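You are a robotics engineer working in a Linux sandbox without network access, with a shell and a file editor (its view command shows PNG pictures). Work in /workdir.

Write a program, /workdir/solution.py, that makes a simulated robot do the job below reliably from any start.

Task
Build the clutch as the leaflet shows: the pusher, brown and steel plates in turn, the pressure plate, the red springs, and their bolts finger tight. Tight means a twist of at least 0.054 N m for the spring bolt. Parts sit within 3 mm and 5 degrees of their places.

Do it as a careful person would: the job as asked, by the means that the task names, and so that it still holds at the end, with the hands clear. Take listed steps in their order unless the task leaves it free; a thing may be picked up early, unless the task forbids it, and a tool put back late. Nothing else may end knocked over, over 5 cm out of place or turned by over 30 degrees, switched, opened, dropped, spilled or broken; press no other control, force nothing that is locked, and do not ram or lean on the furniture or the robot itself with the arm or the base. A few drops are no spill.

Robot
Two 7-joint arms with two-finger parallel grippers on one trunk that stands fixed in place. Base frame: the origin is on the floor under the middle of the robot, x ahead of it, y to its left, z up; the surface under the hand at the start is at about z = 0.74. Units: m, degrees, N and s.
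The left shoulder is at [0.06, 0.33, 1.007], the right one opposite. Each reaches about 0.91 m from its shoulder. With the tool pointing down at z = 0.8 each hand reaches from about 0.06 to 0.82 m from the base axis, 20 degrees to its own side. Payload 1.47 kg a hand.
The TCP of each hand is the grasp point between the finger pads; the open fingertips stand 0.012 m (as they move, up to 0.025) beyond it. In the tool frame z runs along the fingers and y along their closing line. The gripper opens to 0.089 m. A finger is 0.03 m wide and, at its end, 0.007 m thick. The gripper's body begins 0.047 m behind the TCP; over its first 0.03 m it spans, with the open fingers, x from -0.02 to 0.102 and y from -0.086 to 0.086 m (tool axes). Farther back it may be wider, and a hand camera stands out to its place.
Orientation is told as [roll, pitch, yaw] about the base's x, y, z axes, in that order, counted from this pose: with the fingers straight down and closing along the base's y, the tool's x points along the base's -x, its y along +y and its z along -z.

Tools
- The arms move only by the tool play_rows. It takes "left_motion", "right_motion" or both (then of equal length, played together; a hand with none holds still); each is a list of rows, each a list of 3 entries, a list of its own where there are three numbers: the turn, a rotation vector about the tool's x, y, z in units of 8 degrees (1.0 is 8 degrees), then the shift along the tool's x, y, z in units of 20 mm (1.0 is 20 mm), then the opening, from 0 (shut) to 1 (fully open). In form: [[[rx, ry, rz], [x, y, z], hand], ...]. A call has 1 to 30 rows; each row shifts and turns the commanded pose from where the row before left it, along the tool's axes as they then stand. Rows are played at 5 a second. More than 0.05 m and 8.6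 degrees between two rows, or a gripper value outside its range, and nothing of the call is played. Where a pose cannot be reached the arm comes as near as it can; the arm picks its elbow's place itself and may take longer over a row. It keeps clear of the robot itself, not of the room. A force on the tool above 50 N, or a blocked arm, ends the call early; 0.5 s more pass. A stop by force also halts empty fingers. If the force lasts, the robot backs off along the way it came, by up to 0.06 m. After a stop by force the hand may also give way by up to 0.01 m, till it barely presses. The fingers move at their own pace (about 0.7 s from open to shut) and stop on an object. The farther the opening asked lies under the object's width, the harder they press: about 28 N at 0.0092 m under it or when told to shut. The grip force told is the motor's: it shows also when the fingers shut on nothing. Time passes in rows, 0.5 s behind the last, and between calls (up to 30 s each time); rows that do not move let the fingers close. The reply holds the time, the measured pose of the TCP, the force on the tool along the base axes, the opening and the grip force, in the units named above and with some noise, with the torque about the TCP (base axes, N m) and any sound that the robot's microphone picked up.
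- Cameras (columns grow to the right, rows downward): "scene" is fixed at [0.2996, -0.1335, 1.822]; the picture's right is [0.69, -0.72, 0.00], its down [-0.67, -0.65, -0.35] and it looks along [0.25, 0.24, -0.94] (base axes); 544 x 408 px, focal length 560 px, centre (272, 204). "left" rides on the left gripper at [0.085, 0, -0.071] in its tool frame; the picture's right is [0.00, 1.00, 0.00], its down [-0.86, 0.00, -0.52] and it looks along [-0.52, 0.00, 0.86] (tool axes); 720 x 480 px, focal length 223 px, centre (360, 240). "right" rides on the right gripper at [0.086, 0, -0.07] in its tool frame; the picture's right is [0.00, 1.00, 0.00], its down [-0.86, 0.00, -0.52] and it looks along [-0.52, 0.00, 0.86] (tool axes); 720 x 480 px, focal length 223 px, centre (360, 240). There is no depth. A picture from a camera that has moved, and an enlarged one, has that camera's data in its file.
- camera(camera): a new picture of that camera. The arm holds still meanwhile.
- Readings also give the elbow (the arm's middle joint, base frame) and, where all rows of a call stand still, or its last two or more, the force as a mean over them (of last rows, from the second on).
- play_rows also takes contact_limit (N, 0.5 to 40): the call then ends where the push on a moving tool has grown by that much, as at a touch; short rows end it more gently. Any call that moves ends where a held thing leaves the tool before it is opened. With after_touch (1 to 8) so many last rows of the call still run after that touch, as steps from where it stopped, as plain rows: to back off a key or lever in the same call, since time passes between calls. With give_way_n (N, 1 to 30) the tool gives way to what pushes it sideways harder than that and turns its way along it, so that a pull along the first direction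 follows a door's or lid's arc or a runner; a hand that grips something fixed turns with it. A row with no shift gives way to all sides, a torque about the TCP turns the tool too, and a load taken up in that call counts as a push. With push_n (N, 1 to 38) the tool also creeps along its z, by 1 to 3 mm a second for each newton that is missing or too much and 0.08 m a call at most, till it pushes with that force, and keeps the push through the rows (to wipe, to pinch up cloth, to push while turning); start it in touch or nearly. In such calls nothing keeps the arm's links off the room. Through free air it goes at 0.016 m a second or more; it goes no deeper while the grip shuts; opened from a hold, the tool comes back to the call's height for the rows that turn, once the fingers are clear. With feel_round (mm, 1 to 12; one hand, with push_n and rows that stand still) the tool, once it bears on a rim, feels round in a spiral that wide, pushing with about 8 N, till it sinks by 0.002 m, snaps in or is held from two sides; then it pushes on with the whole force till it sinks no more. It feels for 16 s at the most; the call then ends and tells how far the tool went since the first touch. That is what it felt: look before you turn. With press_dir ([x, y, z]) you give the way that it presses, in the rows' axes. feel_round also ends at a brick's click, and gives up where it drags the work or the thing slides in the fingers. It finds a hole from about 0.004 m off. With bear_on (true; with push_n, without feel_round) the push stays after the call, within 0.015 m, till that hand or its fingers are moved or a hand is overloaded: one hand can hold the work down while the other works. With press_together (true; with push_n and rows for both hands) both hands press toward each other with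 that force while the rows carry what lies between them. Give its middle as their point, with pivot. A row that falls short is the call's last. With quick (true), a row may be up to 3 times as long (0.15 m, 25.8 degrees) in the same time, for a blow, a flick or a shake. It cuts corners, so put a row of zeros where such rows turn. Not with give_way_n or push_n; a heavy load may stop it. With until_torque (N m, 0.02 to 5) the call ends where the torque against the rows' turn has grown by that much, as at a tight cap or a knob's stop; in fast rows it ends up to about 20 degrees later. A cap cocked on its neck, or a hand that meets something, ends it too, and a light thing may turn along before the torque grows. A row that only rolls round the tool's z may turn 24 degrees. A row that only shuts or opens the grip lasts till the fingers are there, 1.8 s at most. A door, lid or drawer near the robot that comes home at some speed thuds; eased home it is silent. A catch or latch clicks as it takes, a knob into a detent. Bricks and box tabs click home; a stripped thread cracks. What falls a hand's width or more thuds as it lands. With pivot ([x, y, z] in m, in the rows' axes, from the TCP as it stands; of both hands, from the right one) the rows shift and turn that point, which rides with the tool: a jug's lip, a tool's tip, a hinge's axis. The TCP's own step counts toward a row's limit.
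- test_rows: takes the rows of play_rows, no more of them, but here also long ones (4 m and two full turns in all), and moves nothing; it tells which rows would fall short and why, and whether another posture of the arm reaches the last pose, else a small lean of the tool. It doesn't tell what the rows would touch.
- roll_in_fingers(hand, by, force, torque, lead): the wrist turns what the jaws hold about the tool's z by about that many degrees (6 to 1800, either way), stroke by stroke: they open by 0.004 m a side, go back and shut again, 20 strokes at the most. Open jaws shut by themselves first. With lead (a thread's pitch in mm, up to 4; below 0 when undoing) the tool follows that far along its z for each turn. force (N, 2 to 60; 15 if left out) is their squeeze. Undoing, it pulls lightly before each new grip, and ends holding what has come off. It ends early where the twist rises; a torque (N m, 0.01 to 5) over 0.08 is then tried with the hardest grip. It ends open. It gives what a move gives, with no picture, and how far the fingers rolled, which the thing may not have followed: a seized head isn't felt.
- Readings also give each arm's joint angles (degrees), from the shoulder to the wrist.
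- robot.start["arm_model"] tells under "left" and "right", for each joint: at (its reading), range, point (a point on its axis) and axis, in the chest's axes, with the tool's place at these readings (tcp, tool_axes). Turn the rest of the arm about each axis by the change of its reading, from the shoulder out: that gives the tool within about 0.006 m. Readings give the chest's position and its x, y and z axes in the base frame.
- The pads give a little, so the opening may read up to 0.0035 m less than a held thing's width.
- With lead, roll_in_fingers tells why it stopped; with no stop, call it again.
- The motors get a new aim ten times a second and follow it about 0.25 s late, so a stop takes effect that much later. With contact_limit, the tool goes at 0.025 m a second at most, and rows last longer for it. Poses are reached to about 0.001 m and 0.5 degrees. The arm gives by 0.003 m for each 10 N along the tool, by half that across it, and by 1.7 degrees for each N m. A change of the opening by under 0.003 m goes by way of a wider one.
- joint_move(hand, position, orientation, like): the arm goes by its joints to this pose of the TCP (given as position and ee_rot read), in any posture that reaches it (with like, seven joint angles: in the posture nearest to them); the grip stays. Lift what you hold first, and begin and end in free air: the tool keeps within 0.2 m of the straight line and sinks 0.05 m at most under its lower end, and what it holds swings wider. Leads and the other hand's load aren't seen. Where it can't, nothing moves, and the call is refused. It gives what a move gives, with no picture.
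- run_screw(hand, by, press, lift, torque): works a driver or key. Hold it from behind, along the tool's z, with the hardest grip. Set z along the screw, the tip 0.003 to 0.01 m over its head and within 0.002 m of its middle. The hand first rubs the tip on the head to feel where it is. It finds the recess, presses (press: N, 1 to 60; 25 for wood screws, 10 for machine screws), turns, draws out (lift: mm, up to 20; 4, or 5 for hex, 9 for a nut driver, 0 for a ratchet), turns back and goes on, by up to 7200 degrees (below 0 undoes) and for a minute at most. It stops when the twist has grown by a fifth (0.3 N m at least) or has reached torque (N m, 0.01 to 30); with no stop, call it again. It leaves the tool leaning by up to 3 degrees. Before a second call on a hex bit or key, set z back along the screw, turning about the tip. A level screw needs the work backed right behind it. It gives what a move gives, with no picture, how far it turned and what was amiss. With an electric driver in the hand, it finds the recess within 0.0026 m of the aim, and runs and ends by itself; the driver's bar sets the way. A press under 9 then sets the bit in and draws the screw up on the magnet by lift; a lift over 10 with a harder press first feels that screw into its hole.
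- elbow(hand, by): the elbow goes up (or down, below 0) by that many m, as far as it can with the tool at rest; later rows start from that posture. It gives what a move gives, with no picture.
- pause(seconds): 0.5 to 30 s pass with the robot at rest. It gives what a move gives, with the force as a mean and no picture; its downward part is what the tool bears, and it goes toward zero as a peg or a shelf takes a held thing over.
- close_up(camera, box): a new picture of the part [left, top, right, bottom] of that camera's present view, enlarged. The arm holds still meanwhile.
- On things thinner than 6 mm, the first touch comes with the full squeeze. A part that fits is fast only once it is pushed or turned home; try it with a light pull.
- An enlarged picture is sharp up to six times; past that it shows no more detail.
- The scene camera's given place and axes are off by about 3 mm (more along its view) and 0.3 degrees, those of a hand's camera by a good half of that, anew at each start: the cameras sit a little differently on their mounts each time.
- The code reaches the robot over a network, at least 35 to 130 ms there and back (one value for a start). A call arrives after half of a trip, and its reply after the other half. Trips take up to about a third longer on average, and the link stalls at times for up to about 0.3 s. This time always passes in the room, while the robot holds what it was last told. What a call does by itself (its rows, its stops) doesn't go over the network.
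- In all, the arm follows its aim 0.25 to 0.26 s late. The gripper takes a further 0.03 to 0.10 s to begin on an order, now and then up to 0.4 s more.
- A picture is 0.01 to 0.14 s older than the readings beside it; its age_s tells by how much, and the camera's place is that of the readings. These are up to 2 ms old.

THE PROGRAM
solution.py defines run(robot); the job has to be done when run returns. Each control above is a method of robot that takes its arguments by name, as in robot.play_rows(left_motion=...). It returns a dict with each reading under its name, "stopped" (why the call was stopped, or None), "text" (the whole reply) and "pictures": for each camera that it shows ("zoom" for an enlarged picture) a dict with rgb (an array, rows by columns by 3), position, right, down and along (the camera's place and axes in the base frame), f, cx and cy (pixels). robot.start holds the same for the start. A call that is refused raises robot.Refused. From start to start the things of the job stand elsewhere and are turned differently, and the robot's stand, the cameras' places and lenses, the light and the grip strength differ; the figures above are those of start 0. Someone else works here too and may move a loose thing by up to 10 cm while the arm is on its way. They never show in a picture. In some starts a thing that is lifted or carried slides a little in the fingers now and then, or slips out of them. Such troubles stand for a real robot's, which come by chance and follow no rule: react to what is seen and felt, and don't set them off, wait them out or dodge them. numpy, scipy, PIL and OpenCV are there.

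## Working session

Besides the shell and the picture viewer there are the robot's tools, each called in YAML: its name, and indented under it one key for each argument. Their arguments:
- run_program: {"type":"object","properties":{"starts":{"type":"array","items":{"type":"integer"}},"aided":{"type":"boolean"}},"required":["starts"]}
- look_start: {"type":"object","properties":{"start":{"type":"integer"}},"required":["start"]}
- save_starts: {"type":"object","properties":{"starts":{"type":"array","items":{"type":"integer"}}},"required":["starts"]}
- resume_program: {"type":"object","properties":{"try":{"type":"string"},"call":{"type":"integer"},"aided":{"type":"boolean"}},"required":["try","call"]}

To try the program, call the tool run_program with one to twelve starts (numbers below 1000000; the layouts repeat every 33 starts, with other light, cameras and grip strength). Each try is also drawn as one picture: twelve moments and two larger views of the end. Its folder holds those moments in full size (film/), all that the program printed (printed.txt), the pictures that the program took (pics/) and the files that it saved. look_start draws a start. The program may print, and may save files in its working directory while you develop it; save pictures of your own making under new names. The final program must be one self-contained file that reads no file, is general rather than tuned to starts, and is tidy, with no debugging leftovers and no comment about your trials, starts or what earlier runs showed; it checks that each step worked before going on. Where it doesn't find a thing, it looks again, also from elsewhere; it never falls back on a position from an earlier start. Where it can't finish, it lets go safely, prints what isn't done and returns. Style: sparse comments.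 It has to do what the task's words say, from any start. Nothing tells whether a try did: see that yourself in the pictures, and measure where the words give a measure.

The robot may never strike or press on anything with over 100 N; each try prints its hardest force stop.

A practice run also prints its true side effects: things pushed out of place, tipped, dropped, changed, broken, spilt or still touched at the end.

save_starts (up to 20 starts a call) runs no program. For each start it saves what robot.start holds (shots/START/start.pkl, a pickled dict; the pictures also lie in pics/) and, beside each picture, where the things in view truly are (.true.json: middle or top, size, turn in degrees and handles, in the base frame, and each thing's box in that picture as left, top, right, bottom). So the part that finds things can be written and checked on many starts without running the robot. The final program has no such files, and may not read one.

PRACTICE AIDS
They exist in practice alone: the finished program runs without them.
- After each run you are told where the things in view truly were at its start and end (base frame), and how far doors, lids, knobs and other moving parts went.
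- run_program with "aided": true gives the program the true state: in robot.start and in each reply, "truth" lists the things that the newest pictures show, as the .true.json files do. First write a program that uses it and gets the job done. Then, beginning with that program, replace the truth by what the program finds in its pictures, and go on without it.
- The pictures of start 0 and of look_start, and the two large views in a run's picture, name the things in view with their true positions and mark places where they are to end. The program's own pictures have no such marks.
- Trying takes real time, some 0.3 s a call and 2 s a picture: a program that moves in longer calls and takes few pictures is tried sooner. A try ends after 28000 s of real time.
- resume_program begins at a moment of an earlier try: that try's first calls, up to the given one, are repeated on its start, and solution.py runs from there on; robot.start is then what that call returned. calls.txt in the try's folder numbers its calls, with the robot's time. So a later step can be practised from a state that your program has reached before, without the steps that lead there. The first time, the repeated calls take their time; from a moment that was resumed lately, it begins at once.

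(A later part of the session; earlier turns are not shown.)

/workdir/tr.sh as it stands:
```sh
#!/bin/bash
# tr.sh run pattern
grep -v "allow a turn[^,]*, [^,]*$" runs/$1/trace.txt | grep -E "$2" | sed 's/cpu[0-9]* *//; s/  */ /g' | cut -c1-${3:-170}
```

run_program:
  starts: [660,663,666,669,672,675,678,681,684,687,690,691]

```text
start 660: the program ran to its end; ended at 1972 s after 1075 calls; force stops 0; side effects: none; picture: runs/033_start660/film.png
truly, at the start (base frame, m): clutch basket middle [0.465, 0.119, 0.788], turned 180.0 degrees; friction plate middle [0.422, 0.454, 0.761], turned -69.0 degrees; friction plate middle [0.472, 0.323, 0.761], turned -60.0 degrees; friction plate middle [0.552, 0.505, 0.761], turned -83.0 degrees; friction plate middle [0.603, 0.374, 0.761], turned -64.0 degrees; steel plate middle [0.504, -0.086, 0.761], turned -81.0 degrees; steel plate middle [0.51, -0.226, 0.761], turned -92.0 degrees; steel plate middle [0.644, -0.08, 0.761], turned -76.0 degrees; pressure plate middle [0.65, -0.22, 0.771], turned -78.0 degrees; clutch pusher middle [0.758, 0.352, 0.751], turned -86.0 degrees; clutch spring middle [0.582, 0.091, 0.753], turned 64.0 degrees; clutch spring middle [0.676, 0.035, 0.761], turned 126.0 degrees; clutch spring middle [0.757, -0.027, 0.753], turned 117.0 degrees; clutch spring middle [0.585, 0.038, 0.753], turned 5.0 degrees; spring bolt middle [0.702, 0.071, 0.758], turned -115.0 degrees; spring bolt middle [0.698, 0.18, 0.76], turned -160.0 degrees
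truly, at the end (base frame, m): clutch basket middle [0.465, 0.119, 0.788], turned 180.0 degrees; friction plate middle [0.465, 0.118, 0.794], turned 0.0 degrees; friction plate middle [0.465, 0.119, 0.785], turned 0.0 degrees; friction plate middle [0.465, 0.119, 0.799], turned 179.0 degrees; friction plate middle [0.465, 0.119, 0.79], turned 0.0 degrees; steel plate middle [0.465, 0.119, 0.788], turned 1.0 degrees; steel plate middle [0.464, 0.119, 0.796], turned -91.0 degrees; steel plate middle [0.465, 0.119, 0.792], turned -90.0 degrees; pressure plate middle [0.465, 0.119, 0.812], turned 0.0 degrees; clutch pusher middle [0.465, 0.119, 0.796], turned -73.0 degrees; clutch spring middle [0.483, 0.137, 0.823], turned 25.0 degrees; clutch spring middle [0.446, 0.101, 0.823], turned 127.0 degrees; clutch spring middle [0.482, 0.101, 0.823], turned 130.0 degrees; clutch spring middle [0.446, 0.137, 0.823], turned -4.0 degrees; spring bolt middle [0.483, 0.101, 0.835], turned 95.0 degrees; spring bolt middle [0.447, 0.137, 0.835], turned 170.0 degrees
Trouble with the bolt: no bolt could be found and reached
The clutch is built.

start 663: the program ran to its end; ended at 2368 s after 1261 calls; force stops 0; side effects: none; picture: runs/033_start663/film.png
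truly, at the start (base frame, m): clutch basket middle [0.471, 0.016, 0.788], turned 91.0 degrees; friction plate middle [0.504, 0.325, 0.761], turned -89.0 degrees; friction plate middle [0.507, 0.185, 0.761], turned -80.0 degrees; friction plate middle [0.644, 0.328, 0.761], turned -103.0 degrees; friction plate middle [0.647, 0.188, 0.761], turned -84.0 degrees; steel plate middle [0.485, -0.179, 0.761], turned -81.0 degrees; steel plate middle [0.489, -0.319, 0.761], turned -92.0 degrees; steel plate middle [0.625, -0.175, 0.761], turned -76.0 degrees; pressure plate middle [0.629, -0.315, 0.771], turned -78.0 degrees; clutch pusher middle [0.591, -0.072, 0.751], turned 126.0 degrees; clutch spring middle [0.62, 0.058, 0.753], turned -51.0 degrees; clutch spring middle [0.584, -0.026, 0.753], turned -68.0 degrees; clutch spring middle [0.759, 0.225, 0.753], turned -27.0 degrees; clutch spring middle [0.859, -0.269, 0.753], turned -53.0 degrees; spring bolt middle [0.582, 0.079, 0.752], turned 161.0 degrees; spring bolt middle [0.598, -0.01, 0.752], turned 147.0 degrees
truly, at the end (base frame, m): clutch basket middle [0.471, 0.016, 0.788], turned 91.0 degrees; friction plate middle [0.471, 0.017, 0.799], turned 1.0 degrees; friction plate middle [0.471, 0.016, 0.785], turned -90.0 degrees; friction plate middle [0.471, 0.015, 0.794], turned 91.0 degrees; friction plate middle [0.471, 0.016, 0.79], turned 1.0 degrees; steel plate middle [0.471, 0.015, 0.788], turned 1.0 degrees; steel plate middle [0.471, 0.015, 0.796], turned -179.0 degrees; steel plate middle [0.47, 0.016, 0.792], turned -89.0 degrees; pressure plate middle [0.472, 0.016, 0.812], turned 1.0 degrees; clutch pusher middle [0.471, 0.015, 0.796], turned 79.0 degrees; clutch spring middle [0.453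, -0.003, 0.823], turned -70.0 degrees; clutch spring middle [0.452, 0.034, 0.823], turned -68.0 degrees; clutch spring middle [0.489, -0.002, 0.823], turned -84.0 degrees; clutch spring middle [0.488, 0.034, 0.823], turned 137.0 degrees; spring bolt middle [0.489, -0.002, 0.835], turned 125.0 degrees; spring bolt middle [0.453, -0.002, 0.835], turned 156.0 degrees
Trouble with the brown plate: the brown plate left the right hand
Trouble with the brown plate: no brown plate could be found and reached
Trouble with the spring: the spring left the right hand
The clutch is built.

start 666: the program ran to its end; ended at 2268 s after 1255 calls; force stops 0; side effects: none; picture: runs/033_start666/film.png
truly, at the start (base frame, m): clutch basket middle [0.416, 0.012, 0.788], turned -172.0 degrees; friction plate middle [0.485, 0.377, 0.761], turned -88.0 degrees; friction plate middle [0.49, 0.237, 0.761], turned -79.0 degrees; friction plate middle [0.625, 0.382, 0.761], turned -102.0 degrees; friction plate middle [0.63, 0.242, 0.761], turned -83.0 degrees; steel plate middle [0.523, -0.175, 0.761], turned -83.0 degrees; steel plate middle [0.523, -0.315, 0.761], turned -94.0 degrees; steel plate middle [0.663, -0.175, 0.761], turned -78.0 degrees; pressure plate middle [0.663, -0.315, 0.771], turned -80.0 degrees; clutch pusher middle [0.759, -0.217, 0.751], turned 97.0 degrees; clutch spring middle [0.557, -0.009, 0.753], turned -69.0 degrees; clutch spring middle [0.554, 0.068, 0.753], turned 42.0 degrees; clutch spring middle [0.627, 0.092, 0.748], turned 90.0 degrees; clutch spring middle [0.628, -0.005, 0.748], turned 87.0 degrees; spring bolt middle [0.595, 0.096, 0.752], turned 1.0 degrees; spring bolt middle [0.671, 0.034, 0.764], turned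 180.0 degrees
truly, at the end (base frame, m): clutch basket middle [0.415, 0.012, 0.788], turned -171.0 degrees; friction plate middle [0.416, 0.012, 0.794], turned 99.0 degrees; friction plate middle [0.415, 0.012, 0.785], turned -82.0 degrees; friction plate middle [0.415, 0.011, 0.799], turned 98.0 degrees; friction plate middle [0.415, 0.012, 0.79], turned -82.0 degrees; steel plate middle [0.415, 0.011, 0.788], turned 7.0 degrees; steel plate middle [0.415, 0.011, 0.796], turned -171.0 degrees; steel plate middle [0.416, 0.012, 0.792], turned -81.0 degrees; pressure plate middle [0.416, 0.012, 0.812], turned 8.0 degrees; clutch pusher middle [0.415, 0.012, 0.796], turned 114.0 degrees; clutch spring middle [0.43, 0.033, 0.823], turned -65.0 degrees; clutch spring middle [0.395, 0.027, 0.823], turned 39.0 degrees; clutch spring middle [0.436, -0.003, 0.823], turned -153.0 degrees; clutch spring middle [0.399, -0.008, 0.823], turned 73.0 degrees; spring bolt middle [0.4, -0.009, 0.835], turned -17.0 degrees; spring bolt middle [0.395, 0.027, 0.835], turned 163.0 degrees
The clutch is built.

start 669: the program ran to its end; ended at 2079 s after 1090 calls; force stops 0; side effects: none; picture: runs/033_start669/film.png
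truly, at the start (base frame, m): clutch basket middle [0.562, 0.094, 0.788], turned -90.0 degrees; friction plate middle [0.485, 0.477, 0.761], turned -82.0 degrees; friction plate middle [0.505, 0.338, 0.761], turned -73.0 degrees; friction plate middle [0.623, 0.497, 0.761], turned -96.0 degrees; friction plate middle [0.643, 0.358, 0.761], turned -77.0 degrees; steel plate middle [0.575, -0.079, 0.761], turned -83.0 degrees; steel plate middle [0.577, -0.219, 0.761], turned -94.0 degrees; steel plate middle [0.715, -0.078, 0.761], turned -78.0 degrees; pressure plate middle [0.717, -0.218, 0.771], turned -80.0 degrees; clutch pusher middle [0.709, 0.202, 0.751], turned 148.0 degrees; clutch spring middle [0.673, 0.042, 0.761], turned 79.0 degrees; clutch spring middle [0.694, 0.131, 0.761], turned 91.0 degrees; clutch spring middle [0.714, 0.074, 0.761], turned -177.0 degrees; clutch spring middle [0.455, 0.0, 0.753], turned -100.0 degrees; spring bolt middle [0.803, 0.167, 0.752], turned -176.0 degrees; spring bolt middle [0.804, 0.056, 0.752], turned 30.0 degrees
truly, at the end (base frame, m): clutch basket middle [0.562, 0.094, 0.788], turned -90.0 degrees; friction plate middle [0.562, 0.094, 0.794], turned -180.0 degrees; friction plate middle [0.562, 0.095, 0.785], turned 0.0 degrees; friction plate middle [0.562, 0.095, 0.799], turned -180.0 degrees; friction plate middle [0.562, 0.095, 0.79], turned -1.0 degrees; steel plate middle [0.562, 0.094, 0.788], turned 0.0 degrees; steel plate middle [0.562, 0.094, 0.796], turned -180.0 degrees; steel plate middle [0.562, 0.094, 0.792], turned -90.0 degrees; pressure plate middle [0.562, 0.095, 0.812], turned 0.0 degrees; clutch pusher middle [0.562, 0.094, 0.796], turned -146.0 degrees; clutch spring middle [0.544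, 0.112, 0.823], turned 87.0 degrees; clutch spring middle [0.544, 0.076, 0.823], turned 80.0 degrees; clutch spring middle [0.579, 0.112, 0.823], turned 155.0 degrees; clutch spring middle [0.579, 0.076, 0.823], turned -94.0 degrees; spring bolt middle [0.58, 0.112, 0.835], turned 155.0 degrees; spring bolt middle [0.58, 0.076, 0.835], turned 20.0 degrees
Trouble with the steel plate: the steel plate left the right hand
Trouble with the bolt: the bolt left the left hand
The clutch is built.

start 672: the program ran to its end; ended at 1973 s after 989 calls; force stops 0; side effects: none; picture: runs/033_start672/film.png
truly, at the start (base frame, m): clutch basket middle [0.49, 0.069, 0.788], turned 174.0 degrees; friction plate middle [0.451, 0.393, 0.761], turned -88.0 degrees; friction plate middle [0.455, 0.253, 0.761], turned -79.0 degrees; friction plate middle [0.591, 0.397, 0.761], turned -102.0 degrees; friction plate middle [0.595, 0.257, 0.761], turned -83.0 degrees; steel plate middle [0.494, -0.14, 0.761], turned -78.0 degrees; steel plate middle [0.505, -0.279, 0.761], turned -89.0 degrees; steel plate middle [0.633, -0.129, 0.761], turned -73.0 degrees; pressure plate middle [0.644, -0.268, 0.771], turned -75.0 degrees; clutch pusher middle [0.626, 0.035, 0.751], turned 108.0 degrees; clutch spring middle [0.621, -0.035, 0.748], turned -45.0 degrees; clutch spring middle [0.747, -0.103, 0.753], turned 11.0 degrees; clutch spring middle [0.672, 0.04, 0.761], turned 90.0 degrees; clutch spring middle [0.752, 0.054, 0.753], turned -69.0 degrees; spring bolt middle [0.716, 0.122, 0.764], turned 90.0 degrees; spring bolt middle [0.61, 0.146, 0.752], turned -130.0 degrees
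truly, at the end (base frame, m): clutch basket middle [0.49, 0.069, 0.788], turned 174.0 degrees; friction plate middle [0.491, 0.069, 0.794], turned 174.0 degrees; friction plate middle [0.489, 0.07, 0.785], turned -96.0 degrees; friction plate middle [0.49, 0.069, 0.799], turned 174.0 degrees; friction plate middle [0.49, 0.069, 0.79], turned -6.0 degrees; steel plate middle [0.49, 0.068, 0.788], turned -6.0 degrees; steel plate middle [0.49, 0.069, 0.796], turned -96.0 degrees; steel plate middle [0.49, 0.069, 0.792], turned -97.0 degrees; pressure plate middle [0.49, 0.069, 0.812], turned -6.0 degrees; clutch pusher middle [0.49, 0.069, 0.796], turned 48.0 degrees; clutch spring middle [0.471, 0.054, 0.823], turned -172.0 degrees; clutch spring middle [0.474, 0.09, 0.823], turned 37.0 degrees; clutch spring middle [0.506, 0.049, 0.823], turned 85.0 degrees; clutch spring middle [0.51, 0.086, 0.823], turned -94.0 degrees; spring bolt middle [0.506, 0.049, 0.835], turned 89.0 degrees; spring bolt middle [0.47, 0.053, 0.835], turned -152.0 degrees
Trouble with the spring: the spring is no longer where it was
The clutch is built.

start 675: the program ran to its end; ended at 2143 s after 1154 calls; force stops 0; side effects: none; picture: runs/033_start675/film.png
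truly, at the start (base frame, m): clutch basket middle [0.528, 0.11, 0.788], turned -90.0 degrees; friction plate middle [0.479, 0.447, 0.761], turned -86.0 degrees; friction plate middle [0.488, 0.307, 0.761], turned -77.0 degrees; friction plate middle [0.618, 0.456, 0.761], turned -100.0 degrees; friction plate middle [0.628, 0.316, 0.761], turned -81.0 degrees; steel plate middle [0.523, -0.075, 0.761], turned -83.0 degrees; steel plate middle [0.523, -0.215, 0.761], turned -94.0 degrees; steel plate middle [0.663, -0.075, 0.761], turned -78.0 degrees; pressure plate middle [0.663, -0.215, 0.771], turned -80.0 degrees; clutch pusher middle [0.68, 0.139, 0.758], turned 76.0 degrees; clutch spring middle [0.395, 0.176, 0.753], turned -100.0 degrees; clutch spring middle [0.68, 0.016, 0.753], turned -76.0 degrees; clutch spring middle [0.761, 0.043, 0.753], turned -174.0 degrees; clutch spring middle [0.758, 0.124, 0.753], turned -175.0 degrees; spring bolt middle [0.757, 0.238, 0.752], turned -159.0 degrees; spring bolt middle [0.697, 0.092, 0.764], turned 178.0 degrees
truly, at the end (base frame, m): clutch basket middle [0.528, 0.11, 0.788], turned -90.0 degrees; friction plate middle [0.528, 0.111, 0.794], turned -180.0 degrees; friction plate middle [0.527, 0.111, 0.785], turned 0.0 degrees; friction plate middle [0.527, 0.11, 0.799], turned -180.0 degrees; friction plate middle [0.528, 0.111, 0.79], turned 0.0 degrees; steel plate middle [0.527, 0.11, 0.788], turned 1.0 degrees; steel plate middle [0.528, 0.11, 0.796], turned -180.0 degrees; steel plate middle [0.527, 0.11, 0.792], turned -90.0 degrees; pressure plate middle [0.528, 0.11, 0.812], turned -90.0 degrees; clutch pusher middle [0.528, 0.11, 0.796], turned 83.0 degrees; clutch spring middle [0.51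, 0.093, 0.823], turned -107.0 degrees; clutch spring middle [0.51, 0.129, 0.823], turned -72.0 degrees; clutch spring middle [0.545, 0.128, 0.823], turned 163.0 degrees; clutch spring middle [0.545, 0.093, 0.823], turned 161.0 degrees; spring bolt middle [0.546, 0.128, 0.835], turned -160.0 degrees; spring bolt middle [0.51, 0.092, 0.835], turned 20.0 degrees
Trouble with the spring: the spring is no longer where it was
Trouble with the spring: the fingers met something beside the spring
The clutch is built.

start 678: the program ran to its end; ended at 2207 s after 1248 calls; force stops 0; side effects: none; picture: runs/033_start678/film.png
truly, at the start (base frame, m): clutch basket middle [0.528, 0.06, 0.788], turned -90.0 degrees; friction plate middle [0.436, 0.418, 0.761], turned -97.0 degrees; friction plate middle [0.419, 0.279, 0.761], turned -88.0 degrees; friction plate middle [0.575, 0.401, 0.761], turned -111.0 degrees; friction plate middle [0.558, 0.262, 0.761], turned -92.0 degrees; steel plate middle [0.547, -0.14, 0.761], turned -83.0 degrees; steel plate middle [0.548, -0.28, 0.761], turned -94.0 degrees; steel plate middle [0.687, -0.139, 0.761], turned -78.0 degrees; pressure plate middle [0.688, -0.279, 0.771], turned -80.0 degrees; clutch pusher middle [0.432, -0.025, 0.751], turned -81.0 degrees; clutch spring middle [0.678, -0.022, 0.761], turned -31.0 degrees; clutch spring middle [0.797, 0.269, 0.753], turned -103.0 degrees; clutch spring middle [0.623, 0.079, 0.753], turned 109.0 degrees; clutch spring middle [0.754, 0.033, 0.753], turned -177.0 degrees; spring bolt middle [0.423, 0.146, 0.752], turned -22.0 degrees; spring bolt middle [0.628, 0.128, 0.752], turned 122.0 degrees
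truly, at the end (base frame, m): clutch basket middle [0.528, 0.06, 0.788], turned -90.0 degrees; friction plate middle [0.527, 0.06, 0.799], turned 180.0 degrees; friction plate middle [0.528, 0.06, 0.79], turned -90.0 degrees; friction plate middle [0.527, 0.06, 0.794], turned 90.0 degrees; friction plate middle [0.527, 0.06, 0.785], turned 0.0 degrees; steel plate middle [0.527, 0.06, 0.788], turned -1.0 degrees; steel plate middle [0.528, 0.06, 0.796], turned -179.0 degrees; steel plate middle [0.528, 0.06, 0.792], turned -89.0 degrees; pressure plate middle [0.528, 0.061, 0.812], turned 0.0 degrees; clutch pusher middle [0.528, 0.06, 0.796], turned -132.0 degrees; clutch spring middle [0.546, 0.079, 0.823], turned -146.0 degrees; clutch spring middle [0.51, 0.078, 0.823], turned 87.0 degrees; clutch spring middle [0.546, 0.042, 0.823], turned 173.0 degrees; spring bolt middle [0.546, 0.042, 0.835], turned 80.0 degrees; spring bolt middle [0.51, 0.078, 0.835], turned 80.0 degrees; spring bolt middle [0.51, 0.042, 0.835], turned -100.0 degrees
Trouble with the bolt: the fingers did not shut on the bolt
Trouble with the bolt: the fingers did not shut on the bolt
Trouble with the bolt: the bolt cannot be reached
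Trouble with the bolt: the bolt cannot be reached
Trouble with the bolt: the bolt cannot be reached
Trouble with the bolt: the bolt cannot be reached
Trouble with the bolt: the bolt cannot be reached
Trouble with the bolt: the bolt cannot be reached
Trouble with the bolt: the bolt cannot be reached
Not done: bolt

start 681: the program ran to its end; ended at 2136 s after 1206 calls; force stops 0; side effects: none; picture: runs/033_start681/film.png
truly, at the start (base frame, m): clutch basket middle [0.52, -0.068, 0.788], turned 0.0 degrees; friction plate middle [0.523, 0.285, 0.761], turned -90.0 degrees; friction plate middle [0.523, 0.145, 0.761], turned -81.0 degrees; friction plate middle [0.663, 0.285, 0.761], turned -104.0 degrees; friction plate middle [0.663, 0.145, 0.761], turned -85.0 degrees; steel plate middle [0.503, -0.229, 0.761], turned -86.0 degrees; steel plate middle [0.495, -0.369, 0.761], turned -97.0 degrees; steel plate middle [0.643, -0.238, 0.761], turned -81.0 degrees; pressure plate middle [0.635, -0.377, 0.771], turned -83.0 degrees; clutch pusher middle [0.768, -0.062, 0.75], turned 16.0 degrees; clutch spring middle [0.356, 0.165, 0.753], turned -174.0 degrees; clutch spring middle [0.669, -0.032, 0.761], turned 91.0 degrees; clutch spring middle [0.382, -0.056, 0.753], turned 15.0 degrees; clutch spring middle [0.353, 0.049, 0.753], turned -145.0 degrees; spring bolt middle [0.764, 0.253, 0.752], turned 141.0 degrees; spring bolt middle [0.755, 0.181, 0.752], turned 94.0 degrees
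truly, at the end (base frame, m): clutch basket middle [0.52, -0.068, 0.788], turned 0.0 degrees; friction plate middle [0.521, -0.068, 0.794], turned -90.0 degrees; friction plate middle [0.52, -0.068, 0.785], turned 179.0 degrees; friction plate middle [0.52, -0.068, 0.799], turned -90.0 degrees; friction plate middle [0.52, -0.068, 0.79], turned -1.0 degrees; steel plate middle [0.52, -0.067, 0.788], turned 180.0 degrees; steel plate middle [0.52, -0.068, 0.796], turned -1.0 degrees; steel plate middle [0.52, -0.068, 0.792], turned 179.0 degrees; pressure plate middle [0.519, -0.068, 0.812], turned 0.0 degrees; clutch pusher middle [0.52, -0.068, 0.796], turned -13.0 degrees; clutch spring middle [0.538, -0.086, 0.823], turned 147.0 degrees; clutch spring middle [0.501, -0.05, 0.823], turned 94.0 degrees; clutch spring middle [0.538, -0.049, 0.823], turned 12.0 degrees; clutch spring middle [0.501, -0.086, 0.823], turned -168.0 degrees; spring bolt middle [0.538, -0.086, 0.835], turned 95.0 degrees; spring bolt middle [0.502, -0.086, 0.835], turned 20.0 degrees
Trouble with the pusher: the pusher does not go into its place
The clutch is built.

start 684: the program ran to its end; ended at 2626 s after 1324 calls; force stops 0; side effects: none; picture: runs/033_start684/film.png
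truly, at the start (base frame, m): clutch basket middle [0.528, 0.06, 0.788], turned -90.0 degrees; friction plate middle [0.432, 0.415, 0.761], turned -80.0 degrees; friction plate middle [0.456, 0.278, 0.761], turned -71.0 degrees; friction plate middle [0.57, 0.44, 0.761], turned -94.0 degrees; friction plate middle [0.594, 0.302, 0.761], turned -75.0 degrees; steel plate middle [0.523, -0.125, 0.761], turned -83.0 degrees; steel plate middle [0.523, -0.265, 0.761], turned -94.0 degrees; steel plate middle [0.663, -0.125, 0.761], turned -78.0 degrees; pressure plate middle [0.663, -0.265, 0.771], turned -80.0 degrees; clutch pusher middle [0.429, -0.131, 0.751], turned 72.0 degrees; clutch spring middle [0.673, -0.021, 0.761], turned -51.0 degrees; clutch spring middle [0.404, 0.069, 0.753], turned -93.0 degrees; clutch spring middle [0.752, -0.002, 0.753], turned 118.0 degrees; clutch spring middle [0.757, -0.093, 0.753], turned 152.0 degrees; spring bolt middle [0.755, -0.144, 0.752], turned 6.0 degrees; spring bolt middle [0.429, 0.022, 0.752], turned -154.0 degrees
truly, at the end (base frame, m): clutch basket middle [0.528, 0.06, 0.788], turned -90.0 degrees; friction plate middle [0.527, 0.06, 0.794], turned 180.0 degrees; friction plate middle [0.528, 0.061, 0.785], turned 0.0 degrees; friction plate middle [0.527, 0.061, 0.799], turned 180.0 degrees; friction plate middle [0.527, 0.061, 0.79], turned 0.0 degrees; steel plate middle [0.528, 0.06, 0.788], turned 0.0 degrees; steel plate middle [0.528, 0.06, 0.796], turned -179.0 degrees; steel plate middle [0.527, 0.06, 0.792], turned -1.0 degrees; pressure plate middle [0.528, 0.061, 0.812], turned 0.0 degrees; clutch pusher middle [0.527, 0.06, 0.796], turned 64.0 degrees; clutch spring middle [0.51, 0.077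, 0.823], turned 13.0 degrees; clutch spring middle [0.51, 0.042, 0.823], turned -80.0 degrees; clutch spring middle [0.546, 0.042, 0.823], turned 147.0 degrees; clutch spring middle [0.545, 0.078, 0.823], turned -162.0 degrees; spring bolt middle [0.546, 0.078, 0.835], turned 35.0 degrees; spring bolt middle [0.51, 0.078, 0.835], turned -160.0 degrees
Trouble with the steel plate: the steel plate left the right hand
Trouble with the steel plate: the fingers did not shut on the steel plate
Trouble with the steel plate: the steel plate is no longer where it was
Trouble with the steel plate: the steel plate is no longer where it was
Trouble with the steel plate: the steel plate was caught in the basket
Trouble with the steel plate: the steel plate is no longer where it was
Trouble with the steel plate: the steel plate is no longer where it was
Trouble with the spring: the spring is no longer where it was
The clutch is built.

start 687: the program ran to its end; ended at 2286 s after 1230 calls; force stops 0; side effects: none; picture: runs/033_start687/film.png
truly, at the start (base frame, m): clutch basket middle [0.464, 0.044, 0.788], turned -7.0 degrees; friction plate middle [0.51, 0.447, 0.761], turned -99.0 degrees; friction plate middle [0.489, 0.309, 0.761], turned -90.0 degrees; friction plate middle [0.648, 0.426, 0.761], turned -113.0 degrees; friction plate middle [0.627, 0.288, 0.761], turned -94.0 degrees; steel plate middle [0.504, -0.126, 0.761], turned -87.0 degrees; steel plate middle [0.496, -0.265, 0.761], turned -98.0 degrees; steel plate middle [0.644, -0.134, 0.761], turned -82.0 degrees; pressure plate middle [0.635, -0.274, 0.771], turned -84.0 degrees; clutch pusher middle [0.672, 0.126, 0.758], turned -17.0 degrees; clutch spring middle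 [0.604, 0.108, 0.748], turned 87.0 degrees; clutch spring middle [0.799, -0.201, 0.753], turned 109.0 degrees; clutch spring middle [0.613, -0.036, 0.748], turned -41.0 degrees; clutch spring middle [0.628, 0.167, 0.748], turned 4.0 degrees; spring bolt middle [0.774, 0.058, 0.75], turned -120.0 degrees; spring bolt middle [0.752, 0.143, 0.752], turned 133.0 degrees
truly, at the end (base frame, m): clutch basket middle [0.464, 0.044, 0.788], turned -7.0 degrees; friction plate middle [0.464, 0.045, 0.794], turned 173.0 degrees; friction plate middle [0.464, 0.044, 0.785], turned 172.0 degrees; friction plate middle [0.463, 0.044, 0.799], turned 173.0 degrees; friction plate middle [0.464, 0.044, 0.79], turned 173.0 degrees; steel plate middle [0.463, 0.045, 0.788], turned -7.0 degrees; steel plate middle [0.464, 0.045, 0.796], turned -98.0 degrees; steel plate middle [0.463, 0.045, 0.792], turned -98.0 degrees; pressure plate middle [0.463, 0.044, 0.812], turned -7.0 degrees; clutch pusher middle [0.463, 0.045, 0.796], turned -10.0 degrees; clutch spring middle [0.443, 0.029, 0.823], turned 75.0 degrees; clutch spring middle [0.447, 0.065, 0.823], turned 168.0 degrees; clutch spring middle [0.478, 0.025, 0.823], turned 30.0 degrees; clutch spring middle [0.483, 0.061, 0.823], turned 23.0 degrees; spring bolt middle [0.484, 0.06, 0.835], turned 177.0 degrees; spring bolt middle [0.448, 0.065, 0.835], turned 71.0 degrees
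Trouble with the bolt: the bolt is no longer where it was
The clutch is built.

start 690: the program ran to its end; ended at 2106 s after 1147 calls; force stops 0; side effects: none; picture: runs/033_start690/film.png
truly, at the start (base frame, m): clutch basket middle [0.578, 0.01, 0.788], turned -90.0 degrees; friction plate middle [0.528, 0.416, 0.761], turned -113.0 degrees; friction plate middle [0.473, 0.288, 0.761], turned -104.0 degrees; friction plate middle [0.657, 0.361, 0.761], turned -127.0 degrees; friction plate middle [0.601, 0.232, 0.761], turned -108.0 degrees; steel plate middle [0.603, -0.191, 0.761], turned -82.0 degrees; steel plate middle [0.606, -0.331, 0.761], turned -93.0 degrees; steel plate middle [0.743, -0.188, 0.761], turned -77.0 degrees; pressure plate middle [0.746, -0.328, 0.771], turned -79.0 degrees; clutch pusher middle [0.692, 0.01, 0.764], turned 90.0 degrees; clutch spring middle [0.673, 0.058, 0.753], turned -170.0 degrees; clutch spring middle [0.662, -0.029, 0.754], turned 89.0 degrees; clutch spring middle [0.807, 0.005, 0.753], turned -37.0 degrees; clutch spring middle [0.732, -0.06, 0.761], turned 1.0 degrees; spring bolt middle [0.474, 0.086, 0.752], turned -65.0 degrees; spring bolt middle [0.685, -0.071, 0.76], turned 118.0 degrees
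truly, at the end (base frame, m): clutch basket middle [0.577, 0.01, 0.788], turned -90.0 degrees; friction plate middle [0.577, 0.01, 0.799], turned -180.0 degrees; friction plate middle [0.578, 0.01, 0.79], turned -179.0 degrees; friction plate middle [0.577, 0.011, 0.794], turned 90.0 degrees; friction plate middle [0.578, 0.01, 0.785], turned -180.0 degrees; steel plate middle [0.578, 0.01, 0.788], turned -179.0 degrees; steel plate middle [0.577, 0.01, 0.796], turned -179.0 degrees; steel plate middle [0.578, 0.01, 0.792], turned -90.0 degrees; pressure plate middle [0.578, 0.01, 0.812], turned 0.0 degrees; clutch spring middle [0.56, -0.007, 0.823], turned 172.0 degrees; clutch spring middle [0.56, 0.028, 0.823], turned -49.0 degrees; clutch spring middle [0.595, 0.028, 0.823], turned -28.0 degrees; clutch spring middle [0.595, -0.008, 0.823], turned 3.0 degrees; spring bolt middle [0.559, 0.028, 0.835], turned -70.0 degrees; spring bolt middle [0.595, -0.007, 0.835], turned 109.0 degrees; spring bolt middle [0.559, -0.008, 0.835], turned 20.0 degrees
The clutch is built.

start 691: the program ran to its end; ended at 2020 s after 1070 calls; force stops 0; side effects: none; picture: runs/033_start691/film.png
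truly, at the start (base frame, m): clutch basket middle [0.528, 0.06, 0.788], turned -90.0 degrees; friction plate middle [0.523, 0.385, 0.761], turned -90.0 degrees; friction plate middle [0.523, 0.245, 0.761], turned -81.0 degrees; friction plate middle [0.663, 0.385, 0.761], turned -104.0 degrees; friction plate middle [0.663, 0.245, 0.761], turned -85.0 degrees; steel plate middle [0.519, -0.135, 0.761], turned -83.0 degrees; steel plate middle [0.521, -0.275, 0.761], turned -94.0 degrees; steel plate middle [0.659, -0.133, 0.761], turned -78.0 degrees; pressure plate middle [0.661, -0.273, 0.771], turned -80.0 degrees; clutch pusher middle [0.755, 0.096, 0.747], turned 3.0 degrees; clutch spring middle [0.78, 0.302, 0.753], turned -12.0 degrees; clutch spring middle [0.787, -0.184, 0.753], turned 53.0 degrees; clutch spring middle [0.671, 0.052, 0.761], turned 85.0 degrees; clutch spring middle [0.642, 0.012, 0.761], turned -49.0 degrees; spring bolt middle [0.659, 0.112, 0.76], turned -22.0 degrees; spring bolt middle [0.426, 0.156, 0.752], turned 12.0 degrees
truly, at the end (base frame, m): clutch basket middle [0.528, 0.06, 0.788], turned -90.0 degrees; friction plate middle [0.528, 0.061, 0.794], turned 180.0 degrees; friction plate middle [0.527, 0.06, 0.785], turned 0.0 degrees; friction plate middle [0.528, 0.06, 0.799], turned -180.0 degrees; friction plate middle [0.528, 0.06, 0.79], turned 1.0 degrees; steel plate middle [0.528, 0.06, 0.788], turned -1.0 degrees; steel plate middle [0.528, 0.06, 0.796], turned 180.0 degrees; steel plate middle [0.527, 0.06, 0.792], turned -91.0 degrees; pressure plate middle [0.528, 0.061, 0.812], turned 0.0 degrees; clutch pusher middle [0.528, 0.06, 0.796], turned 103.0 degrees; clutch spring middle [0.546, 0.042, 0.823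], turned -51.0 degrees; clutch spring middle [0.546, 0.078, 0.823], turned 110.0 degrees; clutch spring middle [0.51, 0.042, 0.823], turned 78.0 degrees; clutch spring middle [0.51, 0.078, 0.823], turned -25.0 degrees; spring bolt middle [0.546, 0.042, 0.835], turned -55.0 degrees; spring bolt middle [0.51, 0.078, 0.835], turned 3.0 degrees
The clutch is built.
```

```bash
cd /workdir; cp -r src src_v3; ls -la runs/033_start678; ./tr.sh 033_start678 '.' 230 | awk '/===== bolt 1/{f=1} f' | head -90
```

```text
total 24940
drwxr-xr-x  4 agent agent     4096 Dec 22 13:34 .
drwxr-xr-x 89 agent agent     4096 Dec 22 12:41 ..
-rw-r--r--  1 agent agent    27878 Jan  1  1970 calls.txt
drwxr-xr-x  2 agent agent     4096 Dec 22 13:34 film
-rw-r--r--  1 agent agent  1666606 Jan  1  1970 film.png
-rw-r--r--  1 agent agent 23640668 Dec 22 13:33 log.pkl
drwxr-xr-x  2 agent agent    20480 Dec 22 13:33 pics
-rw-r--r--  1 agent agent      485 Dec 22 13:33 printed.txt
-rw-r--r--  1 agent agent    88880 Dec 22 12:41 solution.py
-rw-r--r--  1 agent agent    64831 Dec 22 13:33 trace.txt
 1757.7 c1029 ===== bolt 1 rss174
 1757.7 c1029 > spring_shows left 3
 1757.7 c1029 > view_basket left
 1760.2 c1031 view_basket left -> v210 [528. 59.9 740. ] y90.3 t0.0
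 1760.2 c1031 share v210 red M -> 1 
 1760.2 c1031 spring_shows left 3 -> True 
 1760.2 c1031 > insert_part bolt 0 3 91.5 88.5
 1760.2 c1031 > examine ['bolt', 'pusher']@[770. -22. 755.]
 1764.7 c1033 jump left [ 359.9 400.1 1076.9] y-10.0 t180.0 -> None [-11.2, -33.4, -1.5, 129.1, -0.7, 84.1, -22.2]
 1773.6 c1039 recognise_part (v211, v212, v213) (bolt, pusher) [ 0.77 -0.022 0.755] -> (0.5553, bolt, [787.9 -16.8 757.6] y-132.0 t124.6) 
 1773.6 c1039 examine ['bolt']@[779. -20. 751.] -> True 
 1773.6 c1040 plan_grasp ['bolt']@[779. -20. 751.] -> (right, G(end0 [762.6 -23.1 770.5] y7.1 t135.0 c6.5)) 
 1773.6 c1040 > pick_up ['bolt']@[779. -20. 751.] right G(end0 [762.6 -23.1 770.5] y7.1 t135.0 c6.5)
 1781.7 c1042 sup pick_up (v214) bolt [787.8 -16.9 757.6] y-131.8 t124.4 0.69
 1787.0 c1048 stop right stopped in row 1 (right hand): the force on the tool changed by as much as was asked; the commanded pose now l [-0.7, -0.4, 0.3]
 1791.8 c1052 ! take the fingers did not shut on the bolt
 1791.8 c1052 ! pick_up the fingers did not shut on the bolt
 1791.8 c1052 ! insert_part the fingers did not shut on the bolt
 1798.3 c1054 jump right [ 359.9 -399.9 1076.9] y10.0 t180.0 -> None [-12.5, -33.2, -0.6, 129.0, -0.1, 84.2, -23.1]
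 1798.3 c1054 > survey 
 1811.0 c1062 jump left [ 359.9 400.1 1076.9] y-10.0 t180.0 -> None [-12.0, -33.2, -0.8, 129.0, -0.5, 84.2, -22.7]
 1825.2 c1070 jump right [ 359.9 -399.9 1076.9] y10.0 t180.0 -> None [-12.2, -33.3, -0.6, 129.1, -0.4, 84.2, -22.9]
 1825.2 c1070 sup find_basket (v215, v216, v217, v218, v219, v220) wall [527.8 60.2 740. ] y90.1 t0.0 0.83
 1825.2 c1070 sup find_basket (v218) wall [ 862.6 -439.3 740. ] y142.6 t0.0 0.10
 1825.2 c1070 survey -> None [527.8 60.2 740. ] y90.1 t0.0 T([496.3 339.9 740. ] y172.9 t0.0, [ 617.3 -209.1 740. ] y0.5 t0.0) R([682.1 60.5 740. ] y0.1 t0.0) bol[780, -22, 755]
 1825.2 c1070 > spring_shows left 3
 1825.2 c1070 > view_basket left
 1834.7 c1072 view_basket left -> v221 [527.7 60.2 740. ] y90.2 t0.0
 1834.7 c1072 share v221 red M -> 1 
 1834.7 c1072 spring_shows left 3 -> True 
 1834.7 c1072 > insert_part bolt 1 3 91.5 88.5
 1834.7 c1072 > examine ['bolt', 'pusher']@[780. -22. 755.]
 1839.1 c1074 jump left [ 359.9 400.1 1076.9] y-10.0 t180.0 -> None [-12.3, -33.3, -0.5, 129.1, -0.4, 84.0, -23.0]
 1848.3 c1080 recognise_part (v222, v223, v224) (bolt, pusher) [ 0.78 -0.022 0.755] -> (0.5278, bolt, [794.2 -10.7 755.4] y-76.6 t117.3) 
 1848.3 c1080 examine ['bolt']@[786. -17. 750.] -> True 
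 1848.3 c1080 plan_grasp ['bolt']@[786. -17. 750.] -> None 
 1848.3 c1080 > drag ['bolt']@[786. -17. 750.]
 1848.3 c1080 ! drag the bolt cannot be reached
 1848.3 c1080 ! insert_part the bolt cannot be reached
 1858.5 c1082 jump right [ 359.9 -399.9 1076.9] y10.0 t180.0 -> None [-10.9, -33.6, -1.5, 129.2, -0.9, 84.0, -22.3]
 1858.5 c1082 > survey 
 1868.3 c1089 jump left [ 359.9 400.1 1076.9] y-10.0 t180.0 -> None [-12.2, -33.3, -0.7, 129.1, -0.4, 84.1, -22.6]
 1883.1 c1097 jump right [ 359.9 -399.9 1076.9] y10.0 t180.0 -> None [-11.6, -33.3, -1.2, 129.1, -0.5, 84.1, -22.4]
 1883.1 c1097 sup find_basket (v225, v226, v227, v228, v229, v230) wall [527.4 60.3 740. ] y90.1 t0.0 0.86
 1883.1 c1097 survey -> None [527.4 60.3 740. ] y90.1 t0.0 T([496.3 339.8 740. ] y172.9 t0.0, [ 617. -209.2 740. ] y0.4 t0.0) R([681.8 60.5 740. ] y0.0 t0.0) bol[780, -20, 755]
 1883.1 c1097 > spring_shows left 3
 1883.1 c1097 > view_basket left
 1892.2 c1099 view_basket left -> v231 [527.7 60.2 740. ] y90.3 t0.0
 1892.2 c1099 share v231 red M -> 1 
 1892.2 c1099 spring_shows left 3 -> True 
 1892.2 c1099 > insert_part bolt 1 3 91.5 88.5
 1892.2 c1099 > examine ['bolt', 'pusher']@[780. -20. 755.]
 1896.7 c1101 jump left [ 359.9 400.1 1076.9] y-10.0 t180.0 -> None [-12.4, -33.3, -0.5, 129.0, -0.3, 84.2, -22.8]
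 1905.9 c1107 recognise_part (v232, v233, v234) (bolt, pusher) [ 0.78 -0.02 0.755] -> (0.5761, bolt, [794.4 -10.5 754.9] y-84.9 t116.2) 
 1905.9 c1107 examine ['bolt']@[786. -17. 750.] -> True 
 1905.9 c1107 plan_grasp ['bolt']@[786. -17. 750.] -> None 
 1905.9 c1107 > drag ['bolt']@[786. -17. 750.]
 1905.9 c1107 ! drag the bolt cannot be reached
 1905.9 c1107 ! insert_part the bolt cannot be reached
 1915.4 c1109 jump right [ 359.9 -399.9 1076.9] y10.0 t180.0 -> None [-9.9, -33.5, -2.4, 129.1, -1.3, 84.1, -21.7]
 1915.4 c1109 > survey 
 1927.5 c1117 jump left [ 359.9 400.1 1076.9] y-10.0 t180.0 -> None [-12.3, -33.4, -0.7, 129.1, -0.4, 84.1, -22.7]
 1941.8 c1125 jump right [ 359.9 -399.9 1076.9] y10.0 t180.0 -> None [-12.3, -33.2, -0.6, 129.0, -0.3, 84.3, -23.0]
 1941.8 c1125 sup find_basket (v235, v236, v237, v238, v239, v240) wall [527.4 60.3 740. ] y90.0 t0.0 0.84
 1941.8 c1125 survey -> None [527.4 60.3 740. ] y90.0 t0.0 T([496.5 339.9 740. ] y172.9 t0.0, [ 616.9 -209.1 740. ] y0.5 t0.0) R([681.5 60.6 740. ] y0.0 t0.0) bol[778, -20, 755]
 1941.8 c1125 > spring_shows left 3
 1941.8 c1125 > view_basket left
 1950.3 c1127 view_basket left -> v241 [527.7 60.2 740. ] y90.4 t0.0
 1950.3 c1127 share v241 red M -> 1 
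 1950.3 c1127 spring_shows left 3 -> True 
 1950.3 c1127 > insert_part bolt 1 3 91.5 88.5
 1950.3 c1127 > examine ['bolt', 'pusher']@[778. -20. 755.]
 1954.7 c1129 jump left [ 359.9 400.1 1076.9] y-10.0 t180.0 -> None [-12.1, -33.1, -0.6, 128.8, -0.6, 84.4, -22.6]
 1963.6 c1135 recognise_part (v242, v243, v244) (bolt, pusher) [ 0.778 -0.02 0.755] -> (0.474, bolt, [794.5 -10.5 755.1] y-85.8 t116.1) 
 1963.6 c1135 examine ['bolt']@[786. -17. 750.] -> True 
 1963.6 c1135 plan_grasp ['bolt']@[786. -17. 750.] -> None 
 1963.6 c1135 > drag ['bolt']@[786. -17. 750.]
 1963.6 c1135 ! drag the bolt cannot be reached
 1963.6 c1135 ! insert_part the bolt cannot be reached
 1973.6 c1137 jump right [ 359.9 -399.9 1076.9] y10.0 t180.0 -> None [-12.5, -33.1, -0.4, 128.8, -0.2, 84.4, -22.9]
 1973.6 c1137 > survey 
 1986.2 c1145 jump left [ 359.9 400.1 1076.9] y-10.0 t180.0 -> None [-12.4, -33.3, -0.5, 128.9, -0.3, 84.3, -22.6]
 1999.8 c1153 jump right [ 359.9 -399.9 1076.9] y10.0 t180.0 -> None [-11.9, -33.2, -0.9, 128.9, -0.4, 84.4, -22.6]
 1999.8 c1153 sup find_basket (v245, v246, v247, v248, v249, v250) wall [527.3 60.5 740. ] y90.1 t0.0 0.82
 1999.8 c1153 sup find_basket (v248) wall [ 833.3 -516.1 740. ] y-0.0 t0.0 0.06
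 1999.8 c1153 survey -> None [527.3 60.5 740. ] y90.1 t0.0 T([496.1 340.1 740. ] y172.8 t0.0, [ 616.9 -209.1 740. ] y0.4 t0.0) R([681.9 60.4 740. ] y-0.1 t0.0) bol[778, -22, 755]
 1999.8 c1153 > spring_shows left 3
 1999.8 c1153 > view_basket left
 2008.7 c1155 view_basket left -> v251 [527.6 60.1 740. ] y90.4 t0.0
 2008.7 c1155 share v251 red M -> 1 
```

View /workdir/runs/033_start678/film.png

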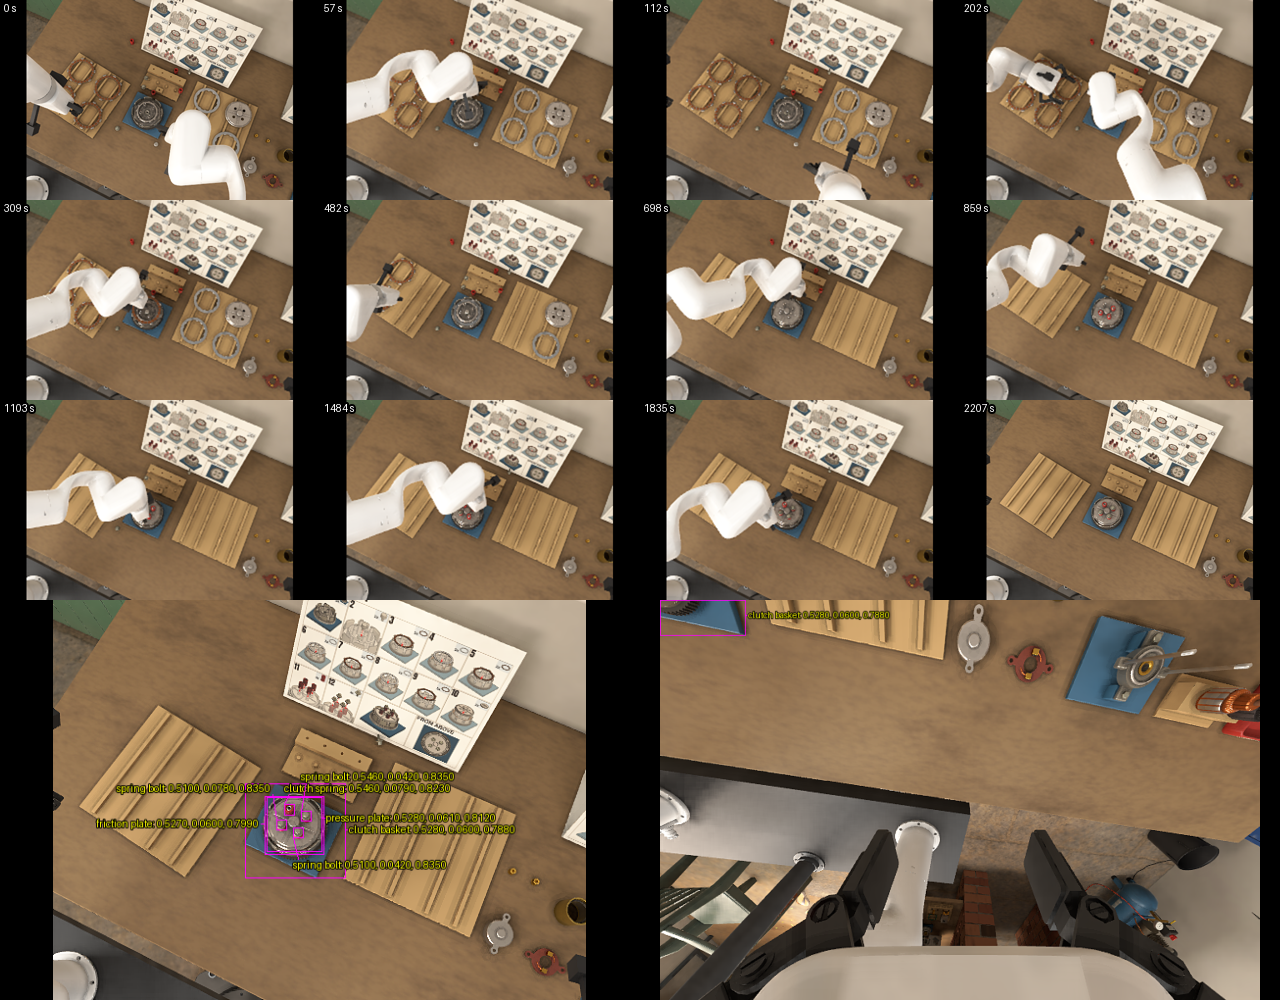

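```bash
cd /workdir; ./tr.sh 033_start678 '.' 200 | awk '/===== bolt 2/{f=1} /===== bolt 1/{f=0} f' | grep -v "sup bolt_height\|jump" | head -48; cat dv.py dev.py
```

```text
 1525.1 c951 ===== bolt 2 rss174
 1525.1 c951 > spring_shows left 1
 1525.1 c951 > view_basket left
 1527.8 c953 view_basket left -> v196 [527.7 60.1 740. ] y90.2 t0.0
 1527.8 c953 share v196 red M -> 1 
 1527.8 c953 spring_shows left 1 -> True 
 1527.8 c953 > insert_part bolt 0 1 91.5 88.5
 1527.8 c953 > examine ['bolt', 'pusher']@[666. 136. 767.]
 1535.6 c959 recognise_part (v197, v198, v199) (bolt, pusher) [0.666 0.136 0.767] -> (0.6535, bolt, [667. 133.9 747.4] y0.0 t0.0) 
 1535.6 c959 examine ['bolt']@[667. 134. 759.] -> True 
 1535.6 c960 plan_grasp ['bolt']@[667. 134. 759.] -> (left, G(end1 [667. 133.9 789.1] y-15.0 t180.0 c0.4)) 
 1535.6 c960 > pick_up ['bolt']@[667. 134. 759.] left G(end1 [667. 133.9 789.1] y-15.0 t180.0 c0.4)
 1544.6 c962 sup pick_up (v200) bolt [666.7 134.2 747.3] y0.0 t0.2 0.61
 1550.7 c969 take left bolt [667. 133.9 747.4] y0.0 t0.0 0.0112 1 -> None w10.0
 1552.6 c971 pick_up ['bolt']@[667. 134. 759.] left G(end1 [667. 133.9 789.1] y-15.0 t180.0 c0.4) -> None 
 1562.3 c974 bring_watcher left [0.51 0.042 0.891] -> (left, right) 
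 1562.3 c976 measure_load left (v201, v202) -> None [-0.9 -0.2 40.6] y-180.0 t179.2 sup 0.54
 1562.3 c978 sup confirm_basket (v203, v204) basket [527.7 60.1 740. ] y90.2 t0.0 0.80
 1573.1 c990 stop left stopped in row 1 (left hand): the force on the tool changed by as much as was asked; the commanded pose now li [0.4, -1.0, -0.1]
 1573.1 c990 short left 1.4 [510.2 41.9 870.5] y-30.0 t179.3
 1573.1 c990 lower_part left M 1 91.5 88.5 -> True 
 1574.2 c991 release left 0.006 -> None tool [510.2 41.9 870.5] y-30.0 t179.3 w17.2
 1577.0 c994 insert_part bolt 0 1 91.5 88.5 -> left 
 1577.0 c994 > spring_shows left 1
 1577.0 c994 > view_basket left
 1585.2 c998 view_basket left -> v205 [527.8 60.2 740. ] y90.2 t0.0
 1585.2 c998 share v205 red M -> 0 
 1585.2 c998 spring_shows left 1 -> False 
 1585.2 c998 > tighten 1
 1587.8 c1000 bolt_height left 1 M -> 6.406 
 1650.7 c1005 note left roll_in_fingers {'fingers rolled': '1090.0', 'strokes': '7'}
 1659.6 c1009 bolt_height left 1 M -> 3.905 
 1732.9 c1018 stop left the twist at the wrist rose to the torque asked for [0.2, 0.6, -0.7]
 1732.9 c1018 note left roll_in_fingers {'fingers rolled': '1041.0', 'strokes': '8'}
 1739.8 c1021 bolt_height left 1 M -> 0.8373 
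 1754.1 c1026 stop left the twist at the wrist rose to the torque asked for [-0.4, 0.4, 0.2]
 1754.1 c1026 note left roll_in_fingers {'fingers rolled': '2.0', 'strokes': '2'}
 1757.7 c1029 bolt_height left 1 M -> 0.8952 
 1757.7 c1029 tighten 1 -> None 
import pickle, numpy as np, cv2
def load(run): return {e['tag']:e for e in pickle.load(open(f'/workdir/runs/{run}/log.pkl','rb'))}
def bgr(p): return np.ascontiguousarray(p['rgb'][...,::-1])
def sheet(ims,cols,name='m',scale=1):
    h=max(i.shape[0] for i in ims); w=max(i.shape[1] for i in ims)
    ims=[cv2.copyMakeBorder(i if i.ndim==3 else cv2.cvtColor(i,cv2.COLOR_GRAY2BGR),0,h-i.shape[0],0,w-i.shape[1],cv2.BORDER_CONSTANT) for i in ims]
    while len(ims)%cols: ims.append(np.zeros_like(ims[0]))
    m=np.vstack([np.hstack(ims[i:i+cols]) for i in range(0,len(ims),cols)])
    if scale!=1: m=cv2.resize(m,None,fx=scale,fy=scale,interpolation=cv2.INTER_AREA if scale<1 else cv2.INTER_CUBIC)
    cv2.imwrite(f'/workdir/v/{name}.png',m)
def proj(p,X):
    d=np.asarray(X,float)-p['position']; z=d@p['along']
    return np.stack([p['cx']+p['f']*(d@p['right'])/z,p['cy']+p['f']*(d@p['down'])/z],-1)
def ortho(p,c,half,res):
    g=np.arange(-half,half,res)+res/2
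    X=np.stack([c[0]-g[:,None]+0*g[None],c[1]-g[None]+0*g[:,None],np.full((len(g),len(g)),c[2])],-1)
    uv=(proj(p,X)-0.5).astype(np.float32)
    return cv2.remap(bgr(p),uv[...,0],uv[...,1],cv2.INTER_CUBIC)
def loadlog(run):
    L=pickle.load(open(f'/workdir/runs/{run}/log.pkl','rb'))
    for e in L: e['pic']['rgb']=cv2.imdecode(e['pic']['rgb'],1)
    return L
from lib import *
from dv import sheet
import time,pickle
def loadlog(run,pick=None):
    f=open(f'/workdir/runs/{run}/log.pkl','rb'); L=[]
    try:
        while 1:
            e=pickle.load(f); L+=e if isinstance(e,list) else [e]
    except (EOFError,pickle.UnpicklingError): pass
    return L
def mk(e):
    p=dict(e['pic']); p['rgb']=cv2.imdecode(p['rgb'],1)
    hands=[(Pose(a,b),o) for a,b,o in e['hands']] if 'hands' in e else [(Pose(*e['pose']),e.get('opening',.089))]
    hue=e.get('hue'); return View(p,Pose(*e['camera']),hands,np.array([.23,-.35],np.float32) if hue is None else hue)
def draw(v,items=(),crop=None,scale=1):
    im=np.ascontiguousarray(v.image[...,::-1].astype(np.uint8))
    if scale!=1: im=cv2.resize(im,None,fx=scale,fy=scale,interpolation=cv2.INTER_CUBIC)
    for sh,P in items:
        for u in (v.project(v.outline(sh,P)[0])+.5)*scale-.5: cv2.circle(im,(int(u[0]*16),int(u[1]*16)),18,(0,255,0),-1,cv2.LINE_AA,4)
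    if crop:
        u=(v.project(items[0][1].at(items[0][0].middle))*scale).astype(int).clip(0,np.array(im.shape[1::-1])); im=cv2.copyMakeBorder(im,*[crop]*4,cv2.BORDER_CONSTANT)[u[1]:u[1]+2*crop,u[0]:u[0]+2*crop]
    return im
def ps(P): return f"{(P.p*1e3).round(1)} yaw {P.yaw:.1f} tilt {P.tilt:.1f}"
def survey_views(run):
    L=[e for e in loadlog(run) if e['tag']=='survey'][:6]; V=[mk(e) for e in L]
    for h in ('left','right'):
        hue=commonest_hue([v.image for v,e in zip(V,L) if e['hand']==h])
        for v,e in zip(V,L):
            if e['hand']==h: v.table_hue=hue
    return V
```

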